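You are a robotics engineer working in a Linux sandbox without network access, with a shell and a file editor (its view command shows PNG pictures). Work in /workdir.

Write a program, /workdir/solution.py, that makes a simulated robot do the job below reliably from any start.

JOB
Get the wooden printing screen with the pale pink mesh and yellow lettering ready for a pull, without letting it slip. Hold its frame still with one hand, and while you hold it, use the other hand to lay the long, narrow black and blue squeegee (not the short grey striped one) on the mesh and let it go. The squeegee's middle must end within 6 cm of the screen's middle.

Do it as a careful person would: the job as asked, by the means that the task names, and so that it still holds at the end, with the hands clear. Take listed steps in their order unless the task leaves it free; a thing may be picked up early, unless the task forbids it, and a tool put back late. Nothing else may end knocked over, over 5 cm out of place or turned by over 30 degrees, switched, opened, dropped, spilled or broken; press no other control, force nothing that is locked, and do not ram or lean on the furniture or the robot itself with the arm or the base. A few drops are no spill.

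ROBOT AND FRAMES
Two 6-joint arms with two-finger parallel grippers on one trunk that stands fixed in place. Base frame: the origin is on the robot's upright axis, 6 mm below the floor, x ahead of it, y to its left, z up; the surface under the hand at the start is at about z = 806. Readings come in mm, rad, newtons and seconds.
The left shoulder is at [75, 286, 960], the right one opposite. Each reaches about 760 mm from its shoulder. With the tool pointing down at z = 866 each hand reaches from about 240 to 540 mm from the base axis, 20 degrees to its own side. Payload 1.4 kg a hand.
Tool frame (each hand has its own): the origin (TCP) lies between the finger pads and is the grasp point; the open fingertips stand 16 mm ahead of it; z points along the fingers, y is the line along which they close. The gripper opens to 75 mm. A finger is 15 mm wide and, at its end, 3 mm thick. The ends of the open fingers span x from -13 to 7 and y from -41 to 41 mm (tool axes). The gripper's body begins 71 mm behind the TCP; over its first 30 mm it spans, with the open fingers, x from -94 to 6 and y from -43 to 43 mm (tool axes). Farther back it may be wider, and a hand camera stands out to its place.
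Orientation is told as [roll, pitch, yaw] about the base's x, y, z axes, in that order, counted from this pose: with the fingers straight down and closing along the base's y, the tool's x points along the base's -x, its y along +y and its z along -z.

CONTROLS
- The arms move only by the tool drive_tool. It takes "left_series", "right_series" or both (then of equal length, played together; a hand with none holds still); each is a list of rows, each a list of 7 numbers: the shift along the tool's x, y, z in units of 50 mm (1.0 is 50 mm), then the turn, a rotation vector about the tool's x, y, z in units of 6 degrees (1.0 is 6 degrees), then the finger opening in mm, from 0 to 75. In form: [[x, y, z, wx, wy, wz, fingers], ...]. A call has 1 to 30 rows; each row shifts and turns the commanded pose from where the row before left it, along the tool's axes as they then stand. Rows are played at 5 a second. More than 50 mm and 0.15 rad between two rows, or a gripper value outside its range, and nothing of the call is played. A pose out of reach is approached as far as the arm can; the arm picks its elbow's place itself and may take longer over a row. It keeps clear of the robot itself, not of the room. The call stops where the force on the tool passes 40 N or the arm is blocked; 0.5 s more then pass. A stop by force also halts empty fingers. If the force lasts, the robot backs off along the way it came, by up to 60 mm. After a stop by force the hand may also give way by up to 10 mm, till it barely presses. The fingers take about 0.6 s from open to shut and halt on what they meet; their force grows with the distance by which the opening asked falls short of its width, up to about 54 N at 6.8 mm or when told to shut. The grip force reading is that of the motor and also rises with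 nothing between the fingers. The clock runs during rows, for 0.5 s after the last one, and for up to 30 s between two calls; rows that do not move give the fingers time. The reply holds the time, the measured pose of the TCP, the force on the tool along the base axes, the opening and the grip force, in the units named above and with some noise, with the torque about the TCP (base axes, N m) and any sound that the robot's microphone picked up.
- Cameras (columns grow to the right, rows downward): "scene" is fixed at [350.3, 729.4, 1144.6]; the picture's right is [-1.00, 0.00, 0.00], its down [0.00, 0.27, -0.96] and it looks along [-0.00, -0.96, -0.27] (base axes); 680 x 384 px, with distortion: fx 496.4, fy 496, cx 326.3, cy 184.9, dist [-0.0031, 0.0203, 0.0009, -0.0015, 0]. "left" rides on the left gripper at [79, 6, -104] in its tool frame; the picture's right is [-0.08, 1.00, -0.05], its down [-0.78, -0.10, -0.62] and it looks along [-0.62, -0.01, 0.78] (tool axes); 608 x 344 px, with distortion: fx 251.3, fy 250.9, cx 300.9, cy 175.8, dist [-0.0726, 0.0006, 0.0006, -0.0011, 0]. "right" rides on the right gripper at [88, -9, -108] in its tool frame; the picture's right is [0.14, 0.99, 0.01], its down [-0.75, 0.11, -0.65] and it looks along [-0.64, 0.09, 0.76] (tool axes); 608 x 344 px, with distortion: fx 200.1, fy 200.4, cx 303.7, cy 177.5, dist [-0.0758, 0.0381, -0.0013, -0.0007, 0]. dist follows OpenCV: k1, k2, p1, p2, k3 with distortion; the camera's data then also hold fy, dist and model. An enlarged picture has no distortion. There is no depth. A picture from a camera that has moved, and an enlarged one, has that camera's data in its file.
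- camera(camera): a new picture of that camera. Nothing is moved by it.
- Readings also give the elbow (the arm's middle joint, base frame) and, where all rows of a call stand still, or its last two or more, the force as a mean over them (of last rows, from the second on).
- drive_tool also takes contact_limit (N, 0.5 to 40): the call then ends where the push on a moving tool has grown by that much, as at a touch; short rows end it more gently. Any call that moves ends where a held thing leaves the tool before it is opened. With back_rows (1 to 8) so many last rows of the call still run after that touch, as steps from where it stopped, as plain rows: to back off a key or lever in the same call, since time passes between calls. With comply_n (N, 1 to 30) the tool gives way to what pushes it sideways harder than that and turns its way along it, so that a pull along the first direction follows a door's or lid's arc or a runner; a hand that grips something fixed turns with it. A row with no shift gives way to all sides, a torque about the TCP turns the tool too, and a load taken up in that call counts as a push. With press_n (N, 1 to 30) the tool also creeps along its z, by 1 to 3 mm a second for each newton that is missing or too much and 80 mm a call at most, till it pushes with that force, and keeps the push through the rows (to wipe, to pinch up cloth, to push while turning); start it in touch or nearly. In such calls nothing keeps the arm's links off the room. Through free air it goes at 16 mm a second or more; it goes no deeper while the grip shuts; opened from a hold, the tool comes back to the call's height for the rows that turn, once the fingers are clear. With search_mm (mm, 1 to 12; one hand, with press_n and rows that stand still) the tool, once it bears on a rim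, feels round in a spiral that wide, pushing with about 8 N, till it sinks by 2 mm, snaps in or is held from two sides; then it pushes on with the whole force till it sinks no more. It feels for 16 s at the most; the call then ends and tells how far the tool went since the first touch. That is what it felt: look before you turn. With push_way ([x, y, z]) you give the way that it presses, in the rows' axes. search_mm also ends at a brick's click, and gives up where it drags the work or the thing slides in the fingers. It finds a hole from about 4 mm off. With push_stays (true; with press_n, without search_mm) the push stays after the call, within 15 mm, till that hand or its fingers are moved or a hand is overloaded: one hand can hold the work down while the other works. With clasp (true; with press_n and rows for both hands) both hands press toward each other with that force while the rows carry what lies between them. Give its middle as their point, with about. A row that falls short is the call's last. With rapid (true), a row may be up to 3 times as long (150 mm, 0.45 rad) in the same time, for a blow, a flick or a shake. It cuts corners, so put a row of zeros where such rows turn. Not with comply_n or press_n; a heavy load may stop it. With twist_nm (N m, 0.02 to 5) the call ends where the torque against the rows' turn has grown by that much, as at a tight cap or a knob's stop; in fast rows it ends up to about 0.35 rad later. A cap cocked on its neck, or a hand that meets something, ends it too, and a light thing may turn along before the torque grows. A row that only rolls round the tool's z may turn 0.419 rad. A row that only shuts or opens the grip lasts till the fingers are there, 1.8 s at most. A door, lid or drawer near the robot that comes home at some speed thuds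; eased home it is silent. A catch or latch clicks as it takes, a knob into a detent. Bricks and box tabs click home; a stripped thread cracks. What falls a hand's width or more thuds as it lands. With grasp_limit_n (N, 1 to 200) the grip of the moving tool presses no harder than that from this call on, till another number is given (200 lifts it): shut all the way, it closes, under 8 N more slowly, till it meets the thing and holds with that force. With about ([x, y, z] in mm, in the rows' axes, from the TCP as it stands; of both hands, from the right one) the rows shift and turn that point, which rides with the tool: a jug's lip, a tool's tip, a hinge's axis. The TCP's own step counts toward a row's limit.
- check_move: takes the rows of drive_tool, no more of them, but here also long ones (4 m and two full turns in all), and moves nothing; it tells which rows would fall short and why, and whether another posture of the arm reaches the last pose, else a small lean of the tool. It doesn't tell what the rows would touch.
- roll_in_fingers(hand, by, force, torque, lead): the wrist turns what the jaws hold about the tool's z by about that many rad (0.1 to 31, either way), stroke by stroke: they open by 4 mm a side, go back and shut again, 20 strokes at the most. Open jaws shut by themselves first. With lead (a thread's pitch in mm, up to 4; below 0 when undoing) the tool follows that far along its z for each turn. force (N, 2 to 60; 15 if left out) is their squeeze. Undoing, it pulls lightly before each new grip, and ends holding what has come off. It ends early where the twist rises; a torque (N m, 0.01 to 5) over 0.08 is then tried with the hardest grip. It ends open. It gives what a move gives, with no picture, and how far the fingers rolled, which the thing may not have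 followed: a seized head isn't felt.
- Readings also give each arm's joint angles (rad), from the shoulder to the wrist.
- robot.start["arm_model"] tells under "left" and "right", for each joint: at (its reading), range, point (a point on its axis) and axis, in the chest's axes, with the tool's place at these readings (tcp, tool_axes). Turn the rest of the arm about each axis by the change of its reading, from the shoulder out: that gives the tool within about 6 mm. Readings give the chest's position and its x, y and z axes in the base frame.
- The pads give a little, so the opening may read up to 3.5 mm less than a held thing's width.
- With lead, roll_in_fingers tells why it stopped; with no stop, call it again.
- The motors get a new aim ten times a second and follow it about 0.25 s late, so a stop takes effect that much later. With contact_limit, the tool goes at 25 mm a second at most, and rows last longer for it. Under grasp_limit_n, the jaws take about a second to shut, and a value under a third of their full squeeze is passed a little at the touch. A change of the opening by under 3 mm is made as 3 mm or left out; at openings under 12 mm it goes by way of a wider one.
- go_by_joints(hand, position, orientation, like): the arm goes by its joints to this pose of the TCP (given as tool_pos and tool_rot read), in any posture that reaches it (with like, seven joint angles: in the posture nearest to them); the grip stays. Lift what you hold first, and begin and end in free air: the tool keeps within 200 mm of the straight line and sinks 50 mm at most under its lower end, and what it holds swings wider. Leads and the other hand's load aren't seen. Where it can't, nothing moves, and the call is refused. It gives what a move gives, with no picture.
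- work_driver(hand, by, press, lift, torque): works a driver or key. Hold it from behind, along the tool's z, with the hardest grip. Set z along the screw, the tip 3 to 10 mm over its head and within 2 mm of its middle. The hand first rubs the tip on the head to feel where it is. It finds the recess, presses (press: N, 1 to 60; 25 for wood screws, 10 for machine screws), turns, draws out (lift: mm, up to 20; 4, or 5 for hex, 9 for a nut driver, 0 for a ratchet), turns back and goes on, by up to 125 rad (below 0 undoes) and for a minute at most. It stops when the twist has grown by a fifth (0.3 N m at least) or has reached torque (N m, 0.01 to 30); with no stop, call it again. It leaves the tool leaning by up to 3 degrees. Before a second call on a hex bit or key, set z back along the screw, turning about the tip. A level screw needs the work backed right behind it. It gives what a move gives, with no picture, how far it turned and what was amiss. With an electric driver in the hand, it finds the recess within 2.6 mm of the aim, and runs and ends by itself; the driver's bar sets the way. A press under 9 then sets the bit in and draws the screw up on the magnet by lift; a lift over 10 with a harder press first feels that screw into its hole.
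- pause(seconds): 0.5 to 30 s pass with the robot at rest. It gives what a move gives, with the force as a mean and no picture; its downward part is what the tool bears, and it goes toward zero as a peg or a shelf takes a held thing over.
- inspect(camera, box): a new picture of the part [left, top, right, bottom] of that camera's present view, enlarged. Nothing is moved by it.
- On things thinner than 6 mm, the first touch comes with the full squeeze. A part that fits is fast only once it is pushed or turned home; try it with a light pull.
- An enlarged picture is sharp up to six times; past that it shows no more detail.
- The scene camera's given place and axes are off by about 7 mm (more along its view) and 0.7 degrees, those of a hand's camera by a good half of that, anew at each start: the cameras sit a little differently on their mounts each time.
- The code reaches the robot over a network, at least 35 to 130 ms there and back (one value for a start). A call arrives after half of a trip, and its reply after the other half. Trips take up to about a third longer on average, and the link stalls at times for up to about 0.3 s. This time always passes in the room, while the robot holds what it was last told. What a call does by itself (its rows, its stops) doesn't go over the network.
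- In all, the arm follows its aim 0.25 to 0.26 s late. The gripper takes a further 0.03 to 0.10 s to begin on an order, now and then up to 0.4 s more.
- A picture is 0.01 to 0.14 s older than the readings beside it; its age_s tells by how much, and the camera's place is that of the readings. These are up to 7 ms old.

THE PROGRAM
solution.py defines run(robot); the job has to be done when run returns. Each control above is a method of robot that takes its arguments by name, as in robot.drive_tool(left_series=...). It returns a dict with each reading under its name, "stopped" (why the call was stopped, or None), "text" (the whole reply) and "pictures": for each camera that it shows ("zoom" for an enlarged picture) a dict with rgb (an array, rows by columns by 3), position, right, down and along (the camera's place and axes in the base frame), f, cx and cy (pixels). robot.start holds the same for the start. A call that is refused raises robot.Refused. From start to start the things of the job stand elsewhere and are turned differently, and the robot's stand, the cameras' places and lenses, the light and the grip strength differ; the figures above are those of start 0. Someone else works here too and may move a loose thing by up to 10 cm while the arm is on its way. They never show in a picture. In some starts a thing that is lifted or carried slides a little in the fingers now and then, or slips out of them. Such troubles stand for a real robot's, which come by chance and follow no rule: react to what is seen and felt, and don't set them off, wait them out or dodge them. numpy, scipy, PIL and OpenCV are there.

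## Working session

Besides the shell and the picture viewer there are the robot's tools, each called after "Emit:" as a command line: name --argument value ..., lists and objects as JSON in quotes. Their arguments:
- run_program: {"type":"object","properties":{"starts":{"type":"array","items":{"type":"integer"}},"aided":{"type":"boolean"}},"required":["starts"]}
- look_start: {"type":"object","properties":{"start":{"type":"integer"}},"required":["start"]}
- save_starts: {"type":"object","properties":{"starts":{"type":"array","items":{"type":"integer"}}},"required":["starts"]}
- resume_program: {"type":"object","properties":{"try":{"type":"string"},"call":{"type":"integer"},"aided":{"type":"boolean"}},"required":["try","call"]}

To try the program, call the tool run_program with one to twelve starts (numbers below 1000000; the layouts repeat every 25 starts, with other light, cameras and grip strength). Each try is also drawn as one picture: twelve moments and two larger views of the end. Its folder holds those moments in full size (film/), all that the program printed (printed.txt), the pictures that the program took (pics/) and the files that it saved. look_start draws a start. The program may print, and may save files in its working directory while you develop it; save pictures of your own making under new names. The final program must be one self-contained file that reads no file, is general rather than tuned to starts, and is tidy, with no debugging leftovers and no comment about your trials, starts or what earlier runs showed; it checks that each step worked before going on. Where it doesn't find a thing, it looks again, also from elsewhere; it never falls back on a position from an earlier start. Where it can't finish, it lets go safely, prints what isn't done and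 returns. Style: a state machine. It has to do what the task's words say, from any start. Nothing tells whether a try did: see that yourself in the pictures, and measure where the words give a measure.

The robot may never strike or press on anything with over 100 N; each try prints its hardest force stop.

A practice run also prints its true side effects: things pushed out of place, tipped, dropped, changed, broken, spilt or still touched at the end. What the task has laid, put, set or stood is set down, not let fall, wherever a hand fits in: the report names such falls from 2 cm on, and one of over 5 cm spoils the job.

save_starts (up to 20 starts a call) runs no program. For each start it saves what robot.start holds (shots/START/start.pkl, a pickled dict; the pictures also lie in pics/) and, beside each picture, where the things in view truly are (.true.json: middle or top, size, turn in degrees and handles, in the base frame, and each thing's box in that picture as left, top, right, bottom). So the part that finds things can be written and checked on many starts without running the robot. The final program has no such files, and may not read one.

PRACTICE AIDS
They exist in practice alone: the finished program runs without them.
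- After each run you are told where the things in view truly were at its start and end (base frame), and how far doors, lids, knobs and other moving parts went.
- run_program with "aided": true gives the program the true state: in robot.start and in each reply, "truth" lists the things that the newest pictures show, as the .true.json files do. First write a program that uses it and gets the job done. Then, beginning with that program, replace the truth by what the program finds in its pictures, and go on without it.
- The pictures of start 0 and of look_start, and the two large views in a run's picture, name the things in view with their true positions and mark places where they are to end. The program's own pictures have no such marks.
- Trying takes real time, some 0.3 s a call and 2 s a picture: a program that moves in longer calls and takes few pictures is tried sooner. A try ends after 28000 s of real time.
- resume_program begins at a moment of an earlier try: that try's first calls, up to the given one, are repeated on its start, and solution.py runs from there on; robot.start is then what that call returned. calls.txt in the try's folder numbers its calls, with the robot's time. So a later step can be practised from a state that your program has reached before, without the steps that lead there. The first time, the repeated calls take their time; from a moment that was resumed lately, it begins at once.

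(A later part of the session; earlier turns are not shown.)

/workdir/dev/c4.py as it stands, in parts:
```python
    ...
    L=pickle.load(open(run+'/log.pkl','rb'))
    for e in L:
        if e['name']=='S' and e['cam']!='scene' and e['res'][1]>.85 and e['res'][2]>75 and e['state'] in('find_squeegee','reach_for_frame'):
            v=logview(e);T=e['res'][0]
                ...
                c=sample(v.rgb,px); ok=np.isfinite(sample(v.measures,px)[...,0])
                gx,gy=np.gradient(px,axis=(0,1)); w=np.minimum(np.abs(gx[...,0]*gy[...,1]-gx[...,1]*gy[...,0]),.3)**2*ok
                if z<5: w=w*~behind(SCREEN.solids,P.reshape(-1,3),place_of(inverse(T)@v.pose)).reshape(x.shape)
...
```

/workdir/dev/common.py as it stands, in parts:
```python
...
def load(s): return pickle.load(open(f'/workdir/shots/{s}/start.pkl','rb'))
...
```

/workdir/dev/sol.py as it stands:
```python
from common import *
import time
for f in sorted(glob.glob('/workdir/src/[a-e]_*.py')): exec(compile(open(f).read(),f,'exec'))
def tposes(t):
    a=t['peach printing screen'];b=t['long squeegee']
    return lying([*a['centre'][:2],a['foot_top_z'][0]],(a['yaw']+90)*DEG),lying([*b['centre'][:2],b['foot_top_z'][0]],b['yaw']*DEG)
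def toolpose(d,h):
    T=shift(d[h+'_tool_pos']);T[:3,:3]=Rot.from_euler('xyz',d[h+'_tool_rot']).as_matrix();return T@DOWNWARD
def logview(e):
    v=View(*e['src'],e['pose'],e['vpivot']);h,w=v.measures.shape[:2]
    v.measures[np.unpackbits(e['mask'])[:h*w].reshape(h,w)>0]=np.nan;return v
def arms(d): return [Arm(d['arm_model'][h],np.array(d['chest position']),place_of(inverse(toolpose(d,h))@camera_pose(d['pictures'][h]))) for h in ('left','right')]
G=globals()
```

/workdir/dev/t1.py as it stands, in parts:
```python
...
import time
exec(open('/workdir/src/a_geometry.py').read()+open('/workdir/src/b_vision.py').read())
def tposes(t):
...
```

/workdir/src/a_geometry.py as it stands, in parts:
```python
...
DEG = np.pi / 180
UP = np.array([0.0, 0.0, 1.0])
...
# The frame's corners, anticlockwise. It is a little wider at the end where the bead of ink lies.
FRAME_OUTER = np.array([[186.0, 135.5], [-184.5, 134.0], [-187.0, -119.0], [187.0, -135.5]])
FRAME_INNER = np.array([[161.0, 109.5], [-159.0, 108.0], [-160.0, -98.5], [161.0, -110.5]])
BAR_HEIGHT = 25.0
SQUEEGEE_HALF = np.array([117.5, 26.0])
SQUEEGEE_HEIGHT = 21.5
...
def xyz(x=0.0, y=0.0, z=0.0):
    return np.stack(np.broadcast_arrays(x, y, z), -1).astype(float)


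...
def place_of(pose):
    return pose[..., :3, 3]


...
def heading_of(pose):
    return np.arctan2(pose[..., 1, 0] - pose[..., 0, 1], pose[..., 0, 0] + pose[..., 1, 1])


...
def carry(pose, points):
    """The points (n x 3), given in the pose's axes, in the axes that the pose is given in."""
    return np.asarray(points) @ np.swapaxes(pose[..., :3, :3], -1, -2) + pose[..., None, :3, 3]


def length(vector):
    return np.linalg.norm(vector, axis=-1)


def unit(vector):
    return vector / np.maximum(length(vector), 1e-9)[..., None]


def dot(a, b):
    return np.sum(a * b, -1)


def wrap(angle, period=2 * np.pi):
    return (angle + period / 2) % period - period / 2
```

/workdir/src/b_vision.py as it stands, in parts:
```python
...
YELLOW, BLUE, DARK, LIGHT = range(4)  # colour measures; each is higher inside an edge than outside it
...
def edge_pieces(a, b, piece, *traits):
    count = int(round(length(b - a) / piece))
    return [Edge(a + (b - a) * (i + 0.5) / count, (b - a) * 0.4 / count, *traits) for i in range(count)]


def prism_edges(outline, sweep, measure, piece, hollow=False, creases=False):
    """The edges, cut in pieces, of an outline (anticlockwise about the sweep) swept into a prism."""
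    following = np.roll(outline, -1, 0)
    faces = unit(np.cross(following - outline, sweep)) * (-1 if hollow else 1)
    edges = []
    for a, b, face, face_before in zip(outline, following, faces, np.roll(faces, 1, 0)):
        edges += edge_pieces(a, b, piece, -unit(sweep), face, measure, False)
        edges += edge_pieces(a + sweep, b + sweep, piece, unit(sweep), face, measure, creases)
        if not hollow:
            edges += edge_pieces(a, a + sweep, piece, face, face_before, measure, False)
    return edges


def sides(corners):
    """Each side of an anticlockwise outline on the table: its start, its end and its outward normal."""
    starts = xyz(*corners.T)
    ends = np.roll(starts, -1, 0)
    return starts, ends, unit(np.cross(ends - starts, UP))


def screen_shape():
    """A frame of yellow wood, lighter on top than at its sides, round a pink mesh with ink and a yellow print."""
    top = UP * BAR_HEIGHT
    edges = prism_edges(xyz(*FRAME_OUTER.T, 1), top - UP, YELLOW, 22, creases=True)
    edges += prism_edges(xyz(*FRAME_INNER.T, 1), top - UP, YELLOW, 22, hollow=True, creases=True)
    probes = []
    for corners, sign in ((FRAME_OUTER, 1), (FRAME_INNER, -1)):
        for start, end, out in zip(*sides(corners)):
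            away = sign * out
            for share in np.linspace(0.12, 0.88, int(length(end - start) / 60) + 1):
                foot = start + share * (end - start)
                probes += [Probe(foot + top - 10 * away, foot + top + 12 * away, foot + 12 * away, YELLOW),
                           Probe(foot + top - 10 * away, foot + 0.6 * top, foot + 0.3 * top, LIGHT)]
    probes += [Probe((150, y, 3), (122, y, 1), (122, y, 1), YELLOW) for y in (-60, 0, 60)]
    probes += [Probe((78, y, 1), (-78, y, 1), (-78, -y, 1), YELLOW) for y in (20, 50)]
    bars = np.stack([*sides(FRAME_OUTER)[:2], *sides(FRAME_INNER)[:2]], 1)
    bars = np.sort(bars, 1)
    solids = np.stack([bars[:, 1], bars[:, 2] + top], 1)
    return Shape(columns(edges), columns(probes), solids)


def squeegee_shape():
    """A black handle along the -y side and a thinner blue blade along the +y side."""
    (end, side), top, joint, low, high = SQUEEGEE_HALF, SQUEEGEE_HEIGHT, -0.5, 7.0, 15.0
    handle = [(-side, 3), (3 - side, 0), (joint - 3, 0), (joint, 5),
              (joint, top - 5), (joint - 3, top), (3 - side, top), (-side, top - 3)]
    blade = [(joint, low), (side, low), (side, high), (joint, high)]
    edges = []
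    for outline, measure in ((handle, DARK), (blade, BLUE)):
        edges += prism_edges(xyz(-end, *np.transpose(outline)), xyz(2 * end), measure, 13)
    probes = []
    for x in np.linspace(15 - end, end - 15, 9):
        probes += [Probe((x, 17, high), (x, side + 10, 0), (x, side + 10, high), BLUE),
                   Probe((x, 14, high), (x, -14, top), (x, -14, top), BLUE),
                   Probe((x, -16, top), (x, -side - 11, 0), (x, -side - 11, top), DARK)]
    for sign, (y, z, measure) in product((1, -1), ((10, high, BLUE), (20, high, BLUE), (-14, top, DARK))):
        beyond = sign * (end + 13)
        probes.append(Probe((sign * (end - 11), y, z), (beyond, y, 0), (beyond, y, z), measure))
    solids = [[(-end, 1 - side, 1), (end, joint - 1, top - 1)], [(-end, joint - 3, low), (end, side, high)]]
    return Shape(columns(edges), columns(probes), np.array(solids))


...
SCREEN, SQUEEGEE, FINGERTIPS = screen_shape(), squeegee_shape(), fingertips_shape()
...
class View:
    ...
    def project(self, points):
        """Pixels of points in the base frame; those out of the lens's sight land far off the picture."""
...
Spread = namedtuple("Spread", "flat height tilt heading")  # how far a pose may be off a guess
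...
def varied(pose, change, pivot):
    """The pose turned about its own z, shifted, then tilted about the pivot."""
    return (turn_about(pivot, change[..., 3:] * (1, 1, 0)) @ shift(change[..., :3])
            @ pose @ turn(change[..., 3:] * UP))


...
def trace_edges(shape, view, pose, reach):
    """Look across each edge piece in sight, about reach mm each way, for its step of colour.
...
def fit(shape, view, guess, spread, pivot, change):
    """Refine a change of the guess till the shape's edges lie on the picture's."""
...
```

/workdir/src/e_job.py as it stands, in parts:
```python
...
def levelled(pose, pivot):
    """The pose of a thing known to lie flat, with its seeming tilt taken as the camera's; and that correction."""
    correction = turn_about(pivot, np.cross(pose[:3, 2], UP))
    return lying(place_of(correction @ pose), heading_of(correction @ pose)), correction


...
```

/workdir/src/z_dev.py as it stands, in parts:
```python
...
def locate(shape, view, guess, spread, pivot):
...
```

View /workdir/dev/o.jpg

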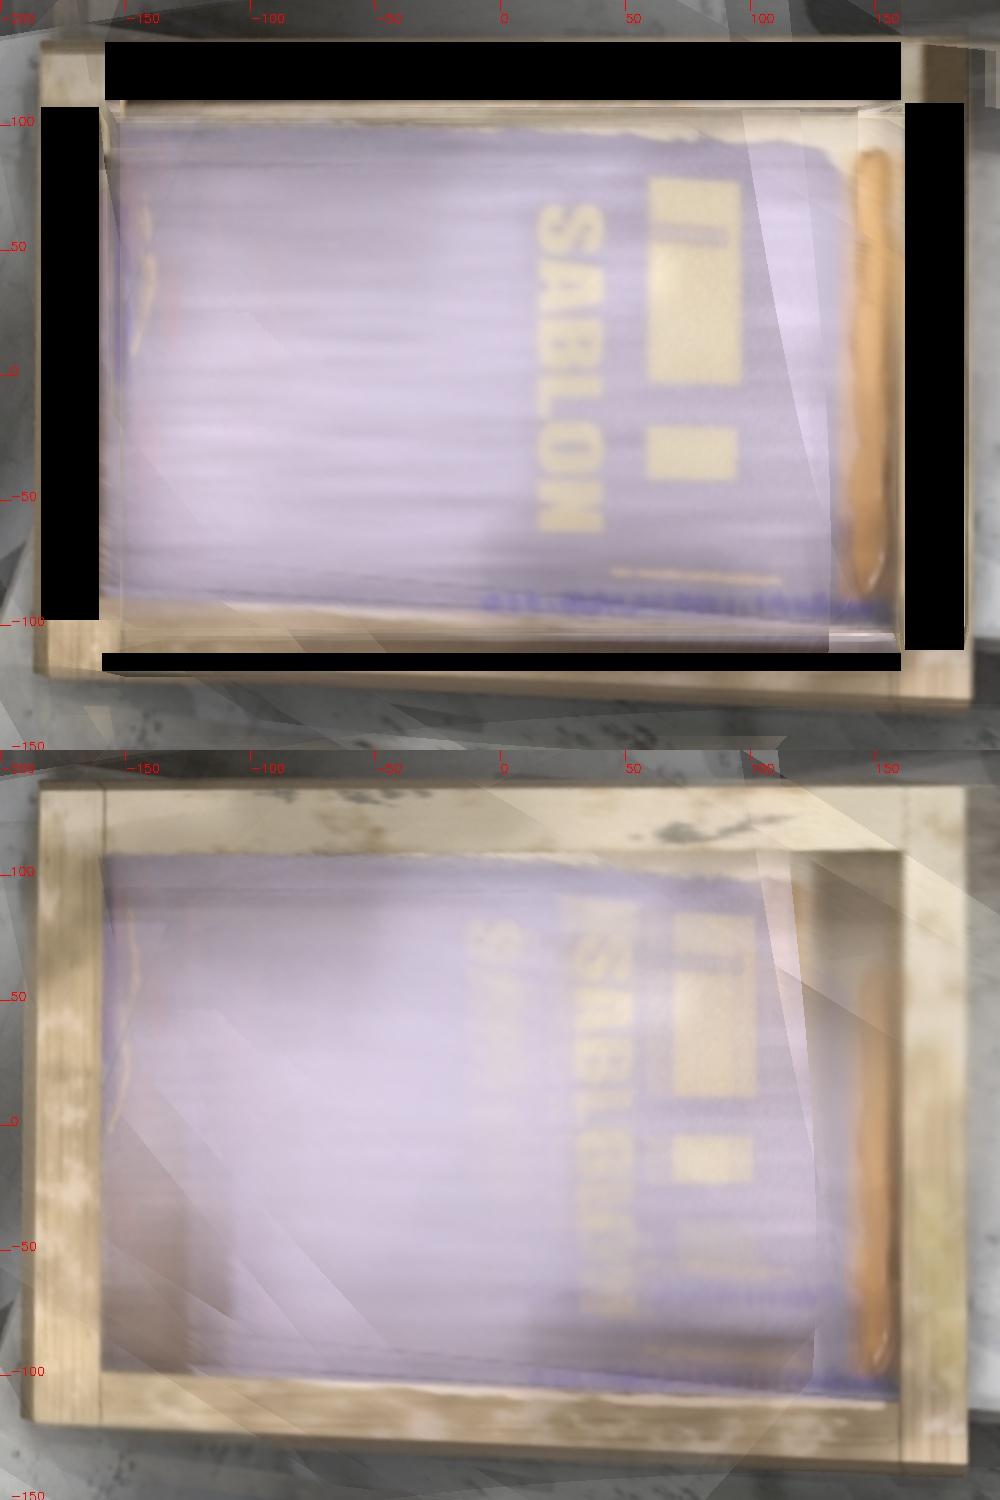

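```bash
cd /workdir && export OMP_NUM_THREADS=1 && python3 - <<'E'
p='src/b_vision.py'; s=open(p).read()
a=s.index("def prism_edges"); b=s.index("def sides(corners)")
s=s[:a]+'''def wall_edges(first, second, measure, piece, hollow=False, creases=False):
    """The edges, cut in pieces, of walls that join two outlines (anticlockwise, seen from the second one)."""
    faces = unit(np.cross(np.roll(first, -1, 0) - first, second - first)) * (-1 if hollow else 1)
    lid = unit(np.cross(first[1] - first[0], first[2] - first[1]))
    edges = []
    for i, face in enumerate(np.roll(faces, 1, 0)):
        edges += edge_pieces(first[i - 1], first[i], piece, -lid, face, measure, False)
        edges += edge_pieces(second[i - 1], second[i], piece, lid, face, measure, creases)
        if not hollow:
            edges += edge_pieces(first[i], second[i], piece, face, faces[i], measure, False)
    return edges


'''+s[b:]
s=s.replace('''    edges = prism_edges(xyz(*FRAME_OUTER.T, 1), top - UP, YELLOW, 22, creases=True)
    edges += prism_edges(xyz(*FRAME_INNER.T, 1), top - UP, YELLOW, 22, hollow=True, creases=True)
''','''    edges = wall_edges(xyz(*FRAME_OUTER.T, 1), xyz(*FRAME_TOP.T) + top, YELLOW, 22, creases=True)
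    edges += wall_edges(xyz(*BARE_MESH.T, MESH_HEIGHT), xyz(*FRAME_INNER.T) + top, YELLOW, 22, hollow=True, creases=True)
    for block in PRINT_BLOCKS:
        for start, end, out in zip(*sides(block)):
            edges += edge_pieces(start + UP * MESH_HEIGHT, end + UP * MESH_HEIGHT, 15, -UP, UP + out / 100, YELLOW, False)
''')
s=s.replace("edges += prism_edges(xyz(-end, *np.transpose(outline)), xyz(2 * end), measure, 13)","edges += wall_edges(xyz(-end, *np.transpose(outline)), xyz(end, *np.transpose(outline)), measure, 13)")
open(p,'w').write(s)
p='src/a_geometry.py'; s=open(p).read()
s=s.replace("BAR_HEIGHT = 25.0\n","""FRAME_TOP = FRAME_OUTER.copy()
BARE_MESH = np.array([[140.0, 92.0], [-159.0, 103.0], [-160.0, -88.5], [140.0, -100.5]])
PRINT_BLOCKS = np.array([[[96.0, 78.0], [59.5, 78.0], [59.5, -3.0], [96.0, -3.0]],
                         [[95.0, -21.0], [59.0, -21.0], [59.0, -42.0], [95.0, -42.0]]])
BAR_HEIGHT, MESH_HEIGHT = 25.0, 2.0
""")
open(p,'w').write(s)
E
cd dev && cat > ba.py <<'E'
from sol import *
np.set_printoptions(precision=1,suppress=True,linewidth=200)
names=['FRAME_OUTER','FRAME_TOP','FRAME_INNER','BARE_MESH','PRINT_BLOCKS','MESH_HEIGHT']
sh=[np.shape(G[n]) for n in names]; x0=np.concatenate([np.ravel(G[n]) for n in names])
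def make(x):
    i=0
    for n,s in zip(names,sh):
        k=int(np.prod(s)); G[n]=x[i:i+k].reshape(s); i+=k
    return screen_shape()
V=[]
for run in sorted(glob.glob('/workdir/runs/00[689]_*')):
    for j,e in enumerate(pickle.load(open(run+'/log.pkl','rb'))):
        if e['name']=='S' and e['res'][1]>.62 and e['res'][2]>45 and (e['cam']!='left' or e['state'] in('find_squeegee','check_result')):
            v=logview(e); v.rays=v.rgb=None; V.append([v,e['res'][0],e['pivot'],run[-3:],j,e['cam'],tposes(e['truth'])[0]])
print(len(V))
x=x0.copy(); sp=Spread(40,20,6*DEG,10*DEG); nud=np.array([.1]*3+[1e-3]*3); rng=np.random.default_rng(0)
for it in range(5):
    S=make(x); M=S.edges.middle; D=np.array([make(x+.01*np.eye(len(x))[k]).edges.middle-M for k in range(len(x))])/.01; make(x)
    A=np.eye(len(x))*.3; b=-.3*(x-x0); sup=[]; res=[[] for _ in M]
    for u in V:
        v,T,pv=u[:3]
        s=max([fit(S,v,T,sp,pv,rng.normal(size=6)*[4,4,5,.015,.015,.015]*(k>0)) for k in range(6 if it in(0,2) else 1)],key=lambda s:s.count*(s.support-.3)); u[1]=T=s.pose; sup.append(s.support)
        if s.support<.72: continue
        m,f,a,c=trace_edges(S,v,T,3); idx=length(m[:,None]-M).argmin(1)
        mis=dot(f-v.project(carry(varied(T,np.vstack([np.zeros(6),np.diag(nud)]),pv),m)),a); Jp=(mis[0]-mis[1:])/nud[:,None]
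        Js=(mis[0]-dot(f-v.project(carry(T,m+.1*D[:,idx])),a))/.1
        w=c/(1+(mis[0]/1.)**2)*(np.ptp(mis,axis=0)<20)*(np.abs(Js).max(0)<20)
        H=np.linalg.inv((Jp*w)@Jp.T+1e-4*np.eye(6)); C=(Js*w)@Jp.T
        A+=(Js*w)@Js.T-C@H@C.T; b+=(Js*w)@mis[0]-C@H@((Jp*w)@mis[0])
    x=x+np.linalg.solve(A,b)*1.3; print(it,np.percentile(sup,[0,10,50,90])*100)
make(x)
for n in names: print(n,np.round(G[n],1).tolist())
o={}
for v,T,pv,r,j,c,tr in V: o.setdefault(r,[]).append(c[0]+str(round((place_of(levelled(T,pv)[0])-place_of(tr))[2])))
for r in o: print(r,*o[r])
E
time python3 ba.py
```

```text
140
0 [37.7 75.9 86.2 94. ]
1 [30.9 77.2 87.4 94.3]
2 [32.6 78.8 88.6 94.7]
3 [31.9 81.  90.2 96.2]
4 [32.4 81.7 90.4 96.5]
FRAME_OUTER [[186.5, 135.4], [-183.9, 135.3], [-187.8, -117.3], [187.4, -136.0]]
FRAME_TOP [[186.7, 135.7], [-184.1, 135.2], [-187.8, -118.1], [187.5, -136.1]]
FRAME_INNER [[159.7, 109.2], [-158.6, 109.4], [-160.8, -97.3], [159.7, -111.1]]
BARE_MESH [[137.0, 91.6], [-158.9, 105.6], [-159.3, -99.9], [141.2, -95.7]]
PRINT_BLOCKS [[[96.9, 77.1], [60.1, 79.7], [59.4, -3.2], [96.9, -4.3]], [[95.0, -21.7], [59.1, -20.4], [59.1, -41.8], [95.0, -42.6]]]
MESH_HEIGHT 2.2
t22 s-2 l-12 r-1 l0
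rt3 s4 l-2 r-7 r-5 r-4 l2
rt9 s-6 l-1 r-6 r-6 r-5 r-5 r-6 r-5 l8
100 s3 l-6 r-2 r-2 l-4
101 s-2 l-4 r-7 r-7 l0
102 s-4 l-2 r-2 r-3 r-4 l1
104 s-8 l-9 r-1 r0 r0 l-6
105 s3 l-10 r-3 l-1
106 s-5 l-1 r-3 r-2 r-2 l5
107 s-9 l0 r-1 r0 r-1 l1
108 s-3 l-6 r-5 r-4 l1
110 s4 l-7 r-3 r-4 r-5 l6
111 s-4 l-2 r-6 r-5 r-5 l12
112 s-10 l-2 r-2 r-3 r-3 l9
113 s-6 l-7 r-3 l2
114 s7 l-5 r-3 r-2 l0
115 s-2 l-12 r-3 r-2 r-2 l-6
116 s1 l-3 r-1 l2
117 s-4 l-2 r0 r-1 l9
118 s6 l-2 r-4 r-14 r-2 r-3 l17
119 s-3 l-3 r-3 r-3 l9
120 s-3 l-3 r-7 r-5 l9
121 s-1 l-4 r1 r3 r4 l0
123 s-14 l-1 r-6 r-4 r-4 l3
124 s5 l-7 r-6 r-15 r-3 r-4 l4
real	1m42.804s
user	1m56.490s
sys	0m10.103s
```

```bash
cd /workdir && export OMP_NUM_THREADS=1 && python3 - <<'E'
import re
p='src/a_geometry.py'; s=open(p).read()
a=s.index("FRAME_OUTER = "); b=s.index("SQUEEGEE_HALF")
s=s[:a]+'''FRAME_OUTER = np.array([[186.5, 135.5], [-184.0, 135.0], [-187.5, -118.0], [187.5, -136.0]])
FRAME_INNER = np.array([[160.0, 109.5], [-158.5, 109.5], [-161.0, -97.5], [160.0, -111.0]])
FRAME_TOP = FRAME_OUTER.copy()
BARE_MESH = np.array([[137.0, 91.5], [-159.0, 105.5], [-159.5, -99.5], [141.0, -96.0]])  # free of glue and ink
PRINT_BLOCKS = np.array([[[97.0, 77.0], [60.0, 79.5], [59.5, -3.0], [97.0, -4.5]],
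                         [[95.0, -21.5], [59.0, -20.5], [59.0, -42.0], [95.0, -42.5]]])
BAR_HEIGHT, MESH_HEIGHT = 25.0, 2.0
'''+s[b:]
open(p,'w').write(s)
E
cd dev && cat > relocate.py <<'E'
from sol import *
from multiprocessing import Pool
def one(run):
    L=pickle.load(open(run+'/log.pkl','rb')); o=[]
    for j,e in enumerate(L):
        if e['name']=='S':
            s=locate(SCREEN,logview(e),e['guess'],Spread(*e['spread']),e['pivot']); T=tposes(e['truth'])[0]; lv=levelled(s.pose,e['pivot'])[0]
            o.append((j,e['cam'],e['state'],tuple(s),place_of(lv)-place_of(T),wrap(heading_of(lv)-heading_of(T))/DEG))
    return run,o
R=dict(Pool(2).map(one,sorted(glob.glob('/workdir/runs/'+sys.argv[1]))))
pickle.dump(R,open('reloc.pkl','wb'))
for r,o in R.items(): print(r[-3:],*[f"{c[0]}{j}:{s[1]*100:.0f}/{s[2]:.0f}:{d[2]:.0f}"+(f"!{length(d[:2]):.0f},{h:.0f}" if length(d[:2])>28 or abs(h)>5 else '') for j,c,st,s,d,h in o])
E
time python3 relocate.py '00[689]_*'
python3 - <<'E'
s=open('c4.py').read()
s=s.replace("""    for e in L:
        if e['name']=='S' and e['cam']!='scene' and e['res'][1]>.85 and e['res'][2]>75""","""    for j,_,_,res,_,_ in pickle.load(open('reloc.pkl','rb'))[run]:
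        e=L[j]; e['res']=res
        if e['name']=='S' and e['cam']!='scene' and e['res'][1]>.8 and e['res'][2]>55""").replace(",.3)**2*ok",",.15)**2*ok")
open('c4.py','w').write(s)
E
python3 c4.py
```

```text
t22 s0:95/172:-2 l1:73/99:-8 r3:91/59:0 r4:89/29:3 r5:84/19:1 l6:87/95:-8 l8:92/75:-7 l11:88/74:-7 l13:59/67:3 l15:84/113:0
rt3 s0:95/168:4 l1:94/138:-2 r3:79/126:-6 r4:79/96:-4 r5:82/76:-4 l6:92/74:-8 l8:81/57:-5 l11:60/23:20 l13:76/79:3 l15:91/111:3
rt9 s0:95/169:-5 l1:94/146:-1 r3:90/127:-6 r4:87/103:-6 r5:85/84:-6 r6:94/142:-5 r7:86/103:-6 r8:83/84:-6 l9:98/54:-4 l11:94/26:-0 l14:97/28:-0 l16:79/64:6 l18:70/61:8 l20:87/86:8
100 s0:93/157:3 l1:93/116:-4 r3:93/82:-2 r4:95/80:-2 r5:98/63:-2 l6:93/88:-7 l8:94/60:-7 l11:88/59:-7 l13:72/62:-4 l15:74/60:-3 l17:73/60:-4 l19:87/90:-4
101 s0:98/175:-2 l1:92/76:-4 r3:85/120:-7 r4:64/64:-8 r5:86/67:-6 l6:48/7:2!22,7 l8:0/0:2!38,5 l11:0/0:2!45,5 l13:66/42:11 l15:63/38:11 l17:96/35:14 l20:89/54:-1
102 s0:96/171:-4 l1:92/160:-3 r3:88/146:-1 r4:88/107:-2 r5:92/91:-3 l6:98/87:-5 l8:87/50:-2 l11:35/20:-7 l13:69/58:1 l15:93/74:1
104 s0:95/171:-6 l1:87/162:-9 r3:87/102:-1 r4:81/73:0 r5:85/59:2 r6:81/72:3 r7:78/51:2 r8:77/38:1 l9:87/39:-9 l11:78/26:-8 l14:86/31:-8 l16:64/63:-5 l18:84/92:-6
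105 s0:94/170:2 l1:94/170:-8 r3:93/76:-3 r4:94/60:-2 r5:93/49:-2 l6:86/63:-8 l8:82/44:-7 l10:86/65:-7 l12:87/55:-6 l15:82/52:-7 l17:67/70:-0 l19:86/89:-1
106 s0:97/175:-6 l1:93/136:-1!36,5 r3:90/156:-2 r4:90/129:-1 r5:89/91:-1 l6:87/87:-6!31,5 l8:96/68:-4!29,4 l10:79/75:-6!32,5 l12:92/48:-3!34,5 l15:95/51:-3!34,4 l17:64/71:4 l19:71/72:6 l21:93/100:5
107 s0:95/169:-8 l1:90/131:-1 r3:80/140:-1 r4:79/110:1 r5:79/77:-1 l6:99/36:-4 l8:39/16:-14!33,-3 l11:0/0:3!7,-11 l13:69/56:2 l15:77/73:1
108 s0:98/177:-2 l1:93/165:-6 r3:86/88:-4 r4:56/48:-13!66,-3 r5:85/48:-2 l6:96/52:-2 l8:92/47:-1 l11:93/46:-0 l13:65/59:1 l15:91/76:1
110 s0:98/176:3 l1:87/157:-5 r3:91/146:-3 r4:93/128:-3 r5:94/102:-4 l6:93/10:1 l8:100/8:1 l10:0/0:-6!79,3 l12:0/0:-26!72,6 l15:0/0:-25!69,7 l17:64/60:5 l19:71/59:7 l21:96/72:6
111 s0:96/173:-4 l1:95/116:-1 r3:99/117:-5 r4:99/78:-4 r5:99/53:-4 l6:72/88:0 l8:79/68:4 l10:94/109:5 l12:86/83:5 l15:90/92:6 l17:70/66:11 l19:75/72:12 l21:82/95:12
112 s0:90/167:-9 l1:88/139:-2 r3:89/138:-1 r4:87/111:-2 r5:91/78:-3 l6:90/28:3 l8:82/29:7 l10:88/56:4 l12:88/57:5 l15:88/60:6 l17:59/47:9 l19:65/50:11 l21:95/54:9
113 s0:91/174:-6 l1:93/134:-6 r3:96/81:-3 r4:96/67:-3 r5:97/55:-2 l6:85/89:-4 l8:91/74:-4 l10:90/94:-3 l12:90/72:-4 l15:88/79:-3 l17:63/61:2 l19:75/69:2 l21:77/66:3 l23:86/83:2
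114 s0:97/159:7 l1:92/156:-4 r3:97/95:-3 r4:97/80:-2 r5:97/63:-3 l6:89/91:-2 l8:93/80:-3 l10:93/107:-3 l12:91/89:-4 l15:92/98:-3 l17:75/64:0 l19:89/85:0
115 s0:95/170:-2 l1:73/129:-12 r3:88/109:-3 r4:86/80:-2 r5:85/55:-2 l6:0/0:-21!24,9 l8:0/0:-21!24,9 l11:0/0:-21!24,9 l13:76/87:-5 l15:87/122:-5
116 s0:91/162:1 l1:90/172:-3!31,-3 r3:83/65:-2 r4:89/45:0 r5:88/33:-1 l6:0/0:-17!47,5 l8:0/0:-17!47,5 l11:0/0:5!79,-9 l13:57/37:3 l15:90/82:3
117 s0:95/170:-4 l1:92/157:-3 r3:90/104:0 r4:90/90:-1 r5:90/75:-0 l6:92/111:2 l8:86/91:0 l11:85/95:2 l13:69/65:9 l15:70/56:11 l17:84/90:9
118 s0:90/158:5 l1:86/124:-1 r3:85/88:-4 r4:61/48:-9!49,-2 r5:82/53:-1 r6:83/57:-3 r7:84/49:-2 r8:78/35:-3 l9:92/65:2 l11:87/66:-1!29,4 l14:86/63:-2!34,4 l16:74/60:15 l18:64/52:15 l20:94/53:17
119 s0:96/172:-3 l1:93/131:-3 r3:86/104:-3 r4:85/84:-3 r5:82/65:-2 l6:91/116:0 l8:88/81:-0 l10:93/96:-0 l12:89/61:1 l15:54/31:-3 l17:67/67:9 l19:86/88:9
120 s0:98/176:-3 l1:93/95:-3 r3:73/73:-7 r4:98/80:-5 r5:99/62:-4 l6:96/93:2 l8:97/64:2 l11:98/63:3 l13:68/58:7 l15:80/73:9
121 s0:93/166:-0 l1:98/122:-5 r3:92/139:1 r4:92/116:3 r5:93/81:3 l6:98/49:-3 l8:93/36:-2 l11:96/37:-2 l13:63/56:-0 l15:60/55:1 l17:84/85:0
123 s0:93/166:-12 l1:91/143:-2 r3:88/124:-7 r4:90/94:-5 r5:90/67:-4 l6:89/86:-6 l8:87/75:-3 l11:40/26:-8!53,-2 l13:59/55:3 l15:61/52:4 l17:85/87:3
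124 s0:95/169:6 l1:93/125:-6 r3:86/108:-5 r4:59/53:-13!47,-0 r5:82/64:-2 r6:82/61:-3 r7:80/39:-4 l8:95/80:-5 l10:87/48:-2 l13:70/31:-4 l15:73/51:4 l17:95/48:4
real	3m45.495s
user	6m23.747s
sys	0m46.084s
```

View /workdir/dev/o.jpg

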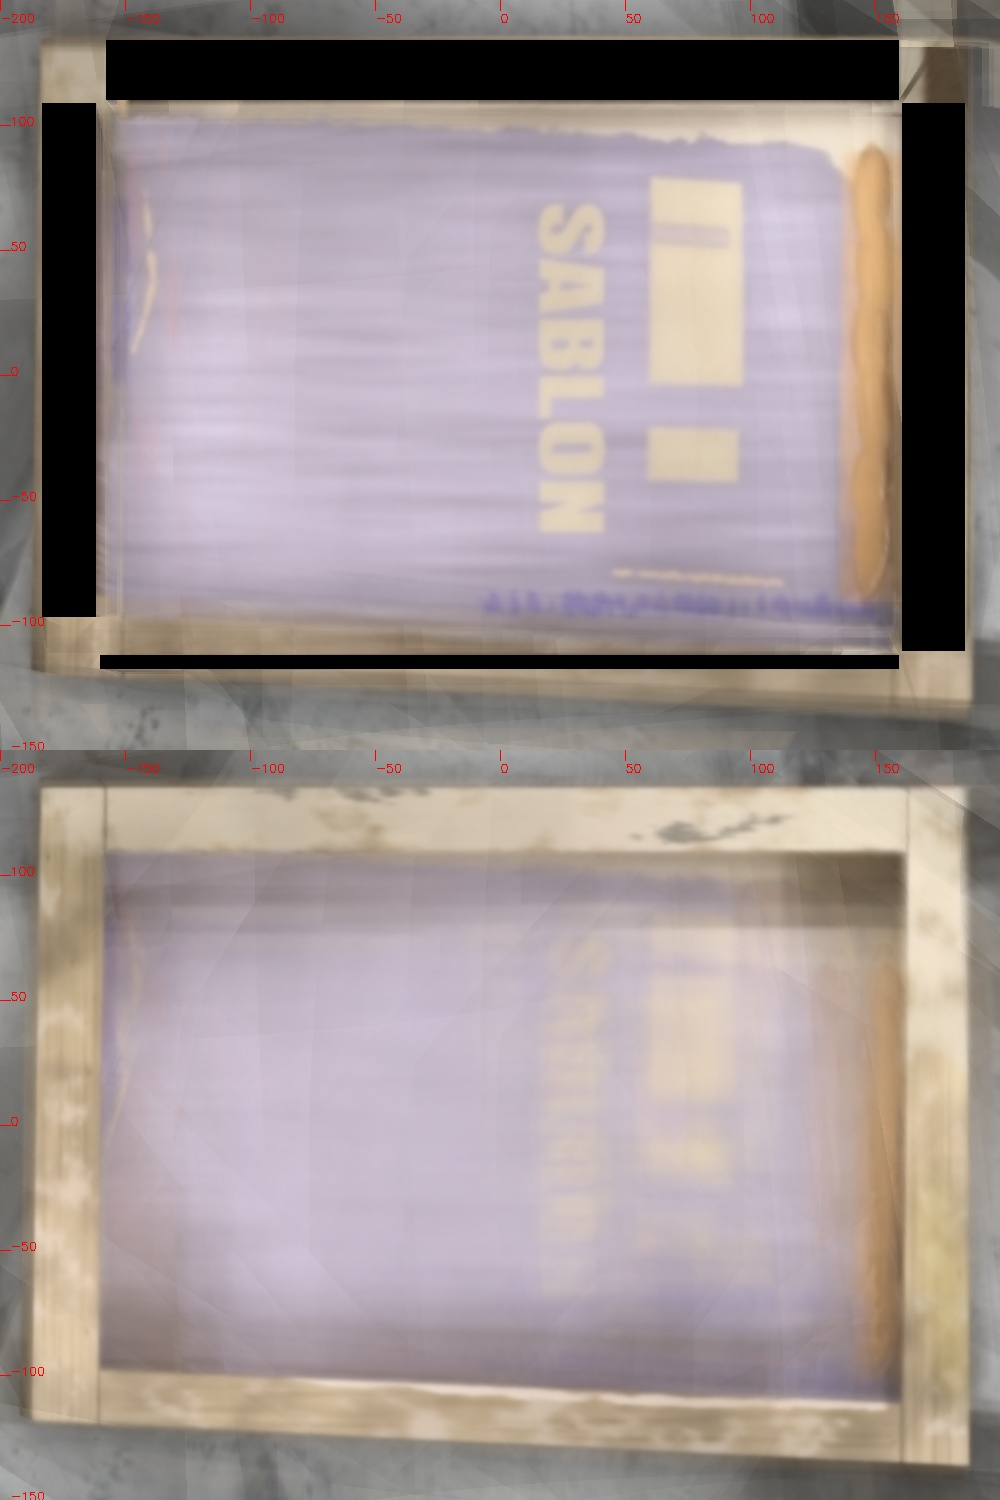

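```bash
cd /workdir && sed -n '/^lift/,/^check/p' runs/009_start121/trace.txt; sed -n '/^lift/,/^let_frame/p' runs/009_start115/trace.txt | grep -v 'L1'
```

```text
lift #35 t56 w 51.7 26.2
  TRUE long  [430.0, 195.0, 842.0] 27.0 4 [824.0, 859.0]
    mv l [ 0.  0. 50.] err [-13.8   5.9 -22.8] [ 1.3  3.6 -0.3] F [-0.1, -0.7, -5.7]
  TRUE long  [443.0, 188.0, 866.0] 27.0 1 [853.0, 879.0]
    mv l [13.8 -5.9 22.8] err [-1.2 -1.5 -0.5] [-0.3  0.6 -0.2] F [4.9, -2.0, -4.0]
bring_over_mesh #37 t59 w 51.7 26.2
  L11 left S sup 0.90 n 35 err [-16.6  -5.1   0.8] -2.0 truetilt 0 tilt [0.2 0.1] t1.0
  L12 left Q sup 0.84 n 35 err [ 5.3 -1.  -2.4] -3.3 truetilt 1 tilt [-0.1 -1.6] t0.3
  inhand pinch [-53.3   0.   14.7] -> [-53.1   0.5  15.2] rot [0.7 0.7 0.2]
  PLAN hold [174. -72.] h25| grip s-53 l33 h23->-47| off [-13.   -5.2] skew 18 roll 0 room 27 slack 11
  TRUE long  [532.0, -119.0, 882.0] -43.0 3 [865.0, 898.0]
    mv l [  95.  -255.1    7.1] err [ 4.6  8.2 12.5] [ 1.4 -1.1  0.9] F [-5.8, 5.6, -3.5]
bring_over_mesh #40 t65 w 51.7 26.2
  L13 left S sup 0.69 n 54 err [  2.7 -11.4   2.7] -2.9 truetilt 0 tilt [1.3 2.2] t1.1
  L14 left Q sup 0.87 n 36 err [ 2.5 -6.7 -1. ] -2.9 truetilt 3 tilt [-2.9 -1.4] t0.2
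  inhand pinch [-53.1   0.5  15.2] -> [-53.5   0.7  15.9] rot [-0.1  0.4 -0.1]
  PLAN hold [174. -72.] h22| grip s-54 l33 h-46->-50| off [-12.8  -5.7] skew 18 roll 0 room 27 slack 21
  TRUE long  [522.0, -136.0, 854.0] -47.0 1 [840.0, 868.0]
    mv l [ -7.7 -15.1 -15.2] err [  0.2   1.2 -12.5] [1.2 0.9 0.2] F [10.7, -10.0, -1.5]
bring_over_mesh #43 t68 w 51.7 26.2
  L15 left S sup 0.67 n 54 err [  5.3 -22.9   1.2] -2.8 truetilt 0 tilt [0.2 0.3] t0.9
  L16 left Q sup 0.86 n 36 err [ 2.2 -6.5  0.4] -2.7 truetilt 1 tilt [-1.1 -1.3] t0.2
  inhand pinch [-53.5   0.7  15.9] -> [-53.6   0.7  15.8] rot [-0.3 -0.2  0. ]
lay_down #45 t69 w 51.7 26.2
  TRUE long  [515.0, -138.0, 851.0] -47.0 3 [835.0, 868.0]
  #46 stopped in row 2 (left hand): TOUCH
    mv l [  4.7 -14.3  -0. ] err [-10.3  13.7  -1.9] [ 2.3  2.3 -0.5] F [-2.3, 2.1, -0.8]
  TRUE long  [514.0, -136.0, 835.0] -47.0 4 [815.0, 854.0]
  #47 stopped in row 2 (left hand): TOUCH
    mv l [ 10.3 -13.7   1.9] err [-11.6  14.4 -17.2] [ 3.3  3.1 -0. ] F [-0.1, -1.0, -1.6]
  TRUE long  [525.0, -146.0, 838.0] -47.0 1 [826.0, 851.0]
    mv l [ 11.6 -14.4   3.2] err [-1.4  4.1 -3.1] [0.9 0.7 0.1] F [-12.0, 10.8, -3.2]
  TRUE long  [530.0, -151.0, 836.0] -47.0 1 [823.0, 849.0]
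    mv l [ 1.4 -4.1 -8.9] err [ 2.6 -1.   4.9] [-0.3 -0.3 -0. ] F [-4.9, 5.6, -0.6]
  TRUE long  [532.0, -153.0, 821.0] -47.0 0 [810.0, 832.0]
  touch [  2.9  -2.5 -14.4] [4.1, -3.0, 0.8]
let_squeegee_go #50 t78 w 51.7 26.2
  grip l (75.0,) 74.7 0.1 [-2.8, 2.4, -0.4] z 832.2 1.5s
    mv l [ 0.  0. 42.] err [ -0.1   0.3 -15.1] [ 0.3  0.3 -0. ] F [0.3, 1.3, -1.4]
    mv l [ 0.1 -0.3 15.1] err [ 0.5 -1.1  5.6] [-0.3 -0.3 -0. ] F [8.8, -8.5, 0.2]
check_result #53 t82 w 74.7 26.2
lift #38 t57 w 51.8 26.3
  TRUE long  [478.0, 195.0, 833.0] 65.0 3 [819.0, 848.0]
    mv l [ 0.  0. 50.] err [ -9.1   1.7 -29.3] [ 0.5  3.3 -0.1] F [2.0, -2.0, -4.0]
  TRUE long  [485.0, 191.0, 862.0] 65.0 1 [849.0, 876.0]
    mv l [ 9.1 -1.7 29.3] err [-2.5 -2.1 -0.6] [-0.7  1.  -0.1] F [-0.7, 1.0, -4.2]
bring_over_mesh #40 t60 w 51.8 26.3
  inhand pinch [-59.    0.   14.7] -> [-59.4   0.6  18. ] rot [1.4 0.4 1. ]
  PLAN hold [174. -72.] h8| grip s-59 l32 h63->-76| off [-20.1 -34.6] skew 9 roll 10 room 20 slack 6
  TRUE long  [467.0, -38.0, 873.0] -7.0 6 [857.0, 889.0]
  TRUE long  [390.0, -244.0, 867.0] -72.0 9 [846.0, 888.0]
    mv l [ -91.1 -337.4    8.2] err [ 5.7 13.5 -2.8] [ 3.6 -1.7  1. ] F [0.3, 0.4, -0.8]
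bring_over_mesh #44 t70 w 51.8 26.3
  inhand pinch [-59.4   0.6  18. ] -> [-61.7   1.5  19.2] rot [ 0.9 -0.1  0.1]
lay_down #46 t70 w 51.8 26.3
  TRUE long  [385.0, -253.0, 846.0] -74.0 8 [829.0, 863.0]
    mv l [  2.3  -6.8 -12.8] err [-4.2 -0.2 -9.7] [ 1.   0.7 -0.1] F [3.5, -6.1, -1.8]
  TRUE long  [384.0, -253.0, 847.0] -75.0 8 [831.0, 863.0]
    mv l [4.2 0.2 9.7] err [-3.1  0.9 -9.9] [ 0.7  0.5 -0.6] F [-0.5, 0.2, -3.2]
  TRUE long  [390.0, -255.0, 843.0] -74.0 9 [827.0, 859.0]
    mv l [  3.1  -0.9 -16.1] err [ 2.4 -1.8 10.7] [-0.8 -0.6 -0.1] F [6.4, -10.1, -1.7]
  TRUE long  [389.0, -255.0, 839.0] -74.0 8 [823.0, 855.0]
    mv l [ -2.4   1.8 -10.7] err [ 1.3 -1.5  6.4] [-0.6 -0.3 -0.2] F [-0.3, -0.6, -1.4]
  TRUE long  [390.0, -257.0, 822.0] -75.0 9 [806.0, 838.0]
  touch [  0.6  -1.9 -17.5] [3.0, -4.7, 1.4]
let_squeegee_go #51 t79 w 51.8 26.3
  TRUE long  [391.0, -256.0, 817.0] -74.0 0 [806.0, 828.0]
  #52 left hand out of reach, approached as far as the arm can: row 1 (row 1: the arm can't take that pose from this posture; short by 0.0 mm and 0.052 rad)
  grip l (75.0,) 74.7 0.0 [2.3, -3.5, 0.2] z 827.2 1.3s
    mv l [ 0.  0. 42.] err [  5.8 -10.2   7.5] [-0.2 -0.2  0. ] F [-7.5, 9.8, -1.0]
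    mv l [-5.8 10.2 -7.5] err [ -2.1   5.  -18.3] [ 1.8  1.3 -0. ] F [-4.7, 7.0, -2.7]
check_result #54 t82 w 74.7 26.3
    mv l [-16.1  25.3  90. ] err [ 2.1  0.1 -1.7] [-0.1 -0.1 -0.1] F [-0.1, 0.1, -3.3]
The squeegee's middle is 40 mm from the screen's.
let_frame_go #57 t84 w 74.7 26.3
```

```bash
cd /workdir && for r in runs/00[89]_*; do echo "${r: -3} $(grep PLAN $r/trace.txt | tail -1 | cut -c8-) | $(grep -B3 '^let_squeegee_go' $r/trace.txt | grep 'TRUE long' | tail -1 | cut -d']' -f2-) $(grep 'TRUE peach' $r/trace.txt | wc -l) $(grep  '  touch' $r/trace.txt | tail -1 | sed 's/.*, //')"; done
```

```text
100 hold [  74. -119.] h-9| grip s13 l23 h-16->-25| off [-2.4 13.8] skew -18 roll 0 room 33 slack 29 |  157.0 3 [808.0, 834.0] 0 0.6]
101 hold [-18. 122.] h-6| grip s-14 l33 h-25->-23| off [  3.4 -13.6] skew -18 roll 0 room 34 slack 42 |  -24.0 8 [807.0, 839.0] 2 1.2]
102 hold [-172.   69.] h39| grip s2 l23 h-83->-33| off [0. 0.] skew 18 roll 0 room 40 slack 77 |  -32.0 1 [797.0, 821.0] 1 1.5]
104 hold [-74. 121.] h-16| grip s4 l33 h25->-25| off [  4.4 -13.3] skew -9 roll 0 room 37 slack 28 |  -20.0 0 [800.0, 823.0] 3 1.2]
105 hold [ 102. -120.] h-15| grip s5 l34 h30->-22| off [-2.9 13.7] skew -9 roll 0 room 36 slack 48 |  -21.0 0 [812.0, 834.0] 0 2.0]
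106 hold [-172.   69.] h-12| grip s-29 l32 h-80->-76| off [13.6  3.1] skew 27 roll 5 room 28 slack 14 |  -78.0 6 [809.0, 838.0] 0 1.7]
107 hold [123. 122.] h0| grip s-3 l12 h-77->0| off [ -5.7 -12.8] skew 0 roll 0 room 36 slack 29 |  3.0 3 [795.0, 823.0] 0 1.7]
108 hold [-18. 122.] h-21| grip s23 l32 h18->-39| off [  6.9 -12.2] skew -18 roll 0 room 34 slack 17 |  144.0 1 [795.0, 819.0] 9 0.8]
110 hold [-172.   69.] h3| grip s-12 l33 h-60->-59| off [11.5  8. ] skew 27 roll 0 room 25 slack 29 |  -59.0 1 [809.0, 834.0] 0 1.5]
111 hold [-123. -111.] h23| grip s28 l32 h4->2| off [-5.  13.1] skew -27 roll 10 room 19 slack 22 |  180.0 10 [794.0, 826.0] 1 1.2]
112 hold [-172.   70.] h5| grip s5 l33 h4->-66| off [0. 0.] skew 18 roll 0 room 40 slack 60 |  113.0 1 [800.0, 824.0] 1 1.4]
113 hold [ 102. -120.] h-10| grip s12 l34 h-39->-25| off [-1.6 13.9] skew -18 roll 0 room 33 slack 34 |  -26.0 1 [811.0, 836.0] 1 3.4]
114 hold [  46. -118.] h-15| grip s12 l23 h1->-21| off [-3.9 13.4] skew -9 roll 0 room 35 slack 39 |  160.0 2 [796.0, 821.0] 1 0.7]
115 hold [174. -72.] h8| grip s-59 l32 h63->-76| off [-20.1 -34.6] skew 9 roll 10 room 20 slack 6 |  -75.0 9 [806.0, 838.0] 0 1.4]
116 hold [ -38. -114.] h-33| grip s58 l33 h68->-26| off [-25.5  30.8] skew 0 roll 15 room 16 slack 7 |  153.0 15 [802.0, 837.0] 1 0.8]
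117 hold [ 108. -120.] h96| grip s-59 l31 h-66->-65| off [-24.  -14.5] skew 18 roll 5 room 16 slack 7 |  -65.0 3 [805.0, 832.0] 2 1.1]
118 hold [-45. 122.] h-1| grip s-12 l32 h-24->-16| off [  1.8 -13.9] skew -18 roll 0 room 33 slack 37 |  -22.0 11 [804.0, 838.0] 4 1.4]
119 hold [ 39. 122.] h3| grip s-59 l33 h-84->-22| off [13.8 -2.2] skew -27 roll 5 room 30 slack 25 |  -25.0 8 [802.0, 836.0] 3 1.3]
120 hold [ -11. -115.] h15| grip s44 l32 h-35->-9| off [-5.9 12.7] skew -27 roll 5 room 19 slack 19 |  168.0 5 [803.0, 833.0] 1 2.1]
121 hold [174. -72.] h22| grip s-54 l33 h-46->-50| off [-12.8  -5.7] skew 18 roll 0 room 27 slack 21 |  -47.0 0 [810.0, 832.0] 1 0.8]
123 hold [174. -72.] h9| grip s31 l32 h-61->-63| off [-12.   -7.2] skew 18 roll 0 room 28 slack 22 |  116.0 0 [802.0, 824.0] 0 1.0]
124 hold [-46. 122.] h4| grip s-2 l33 h-96->-12| off [ -0.4 -14. ] skew -18 roll 0 room 33 slack 65 |  167.0 1 [793.0, 816.0] 1 2.6]
```

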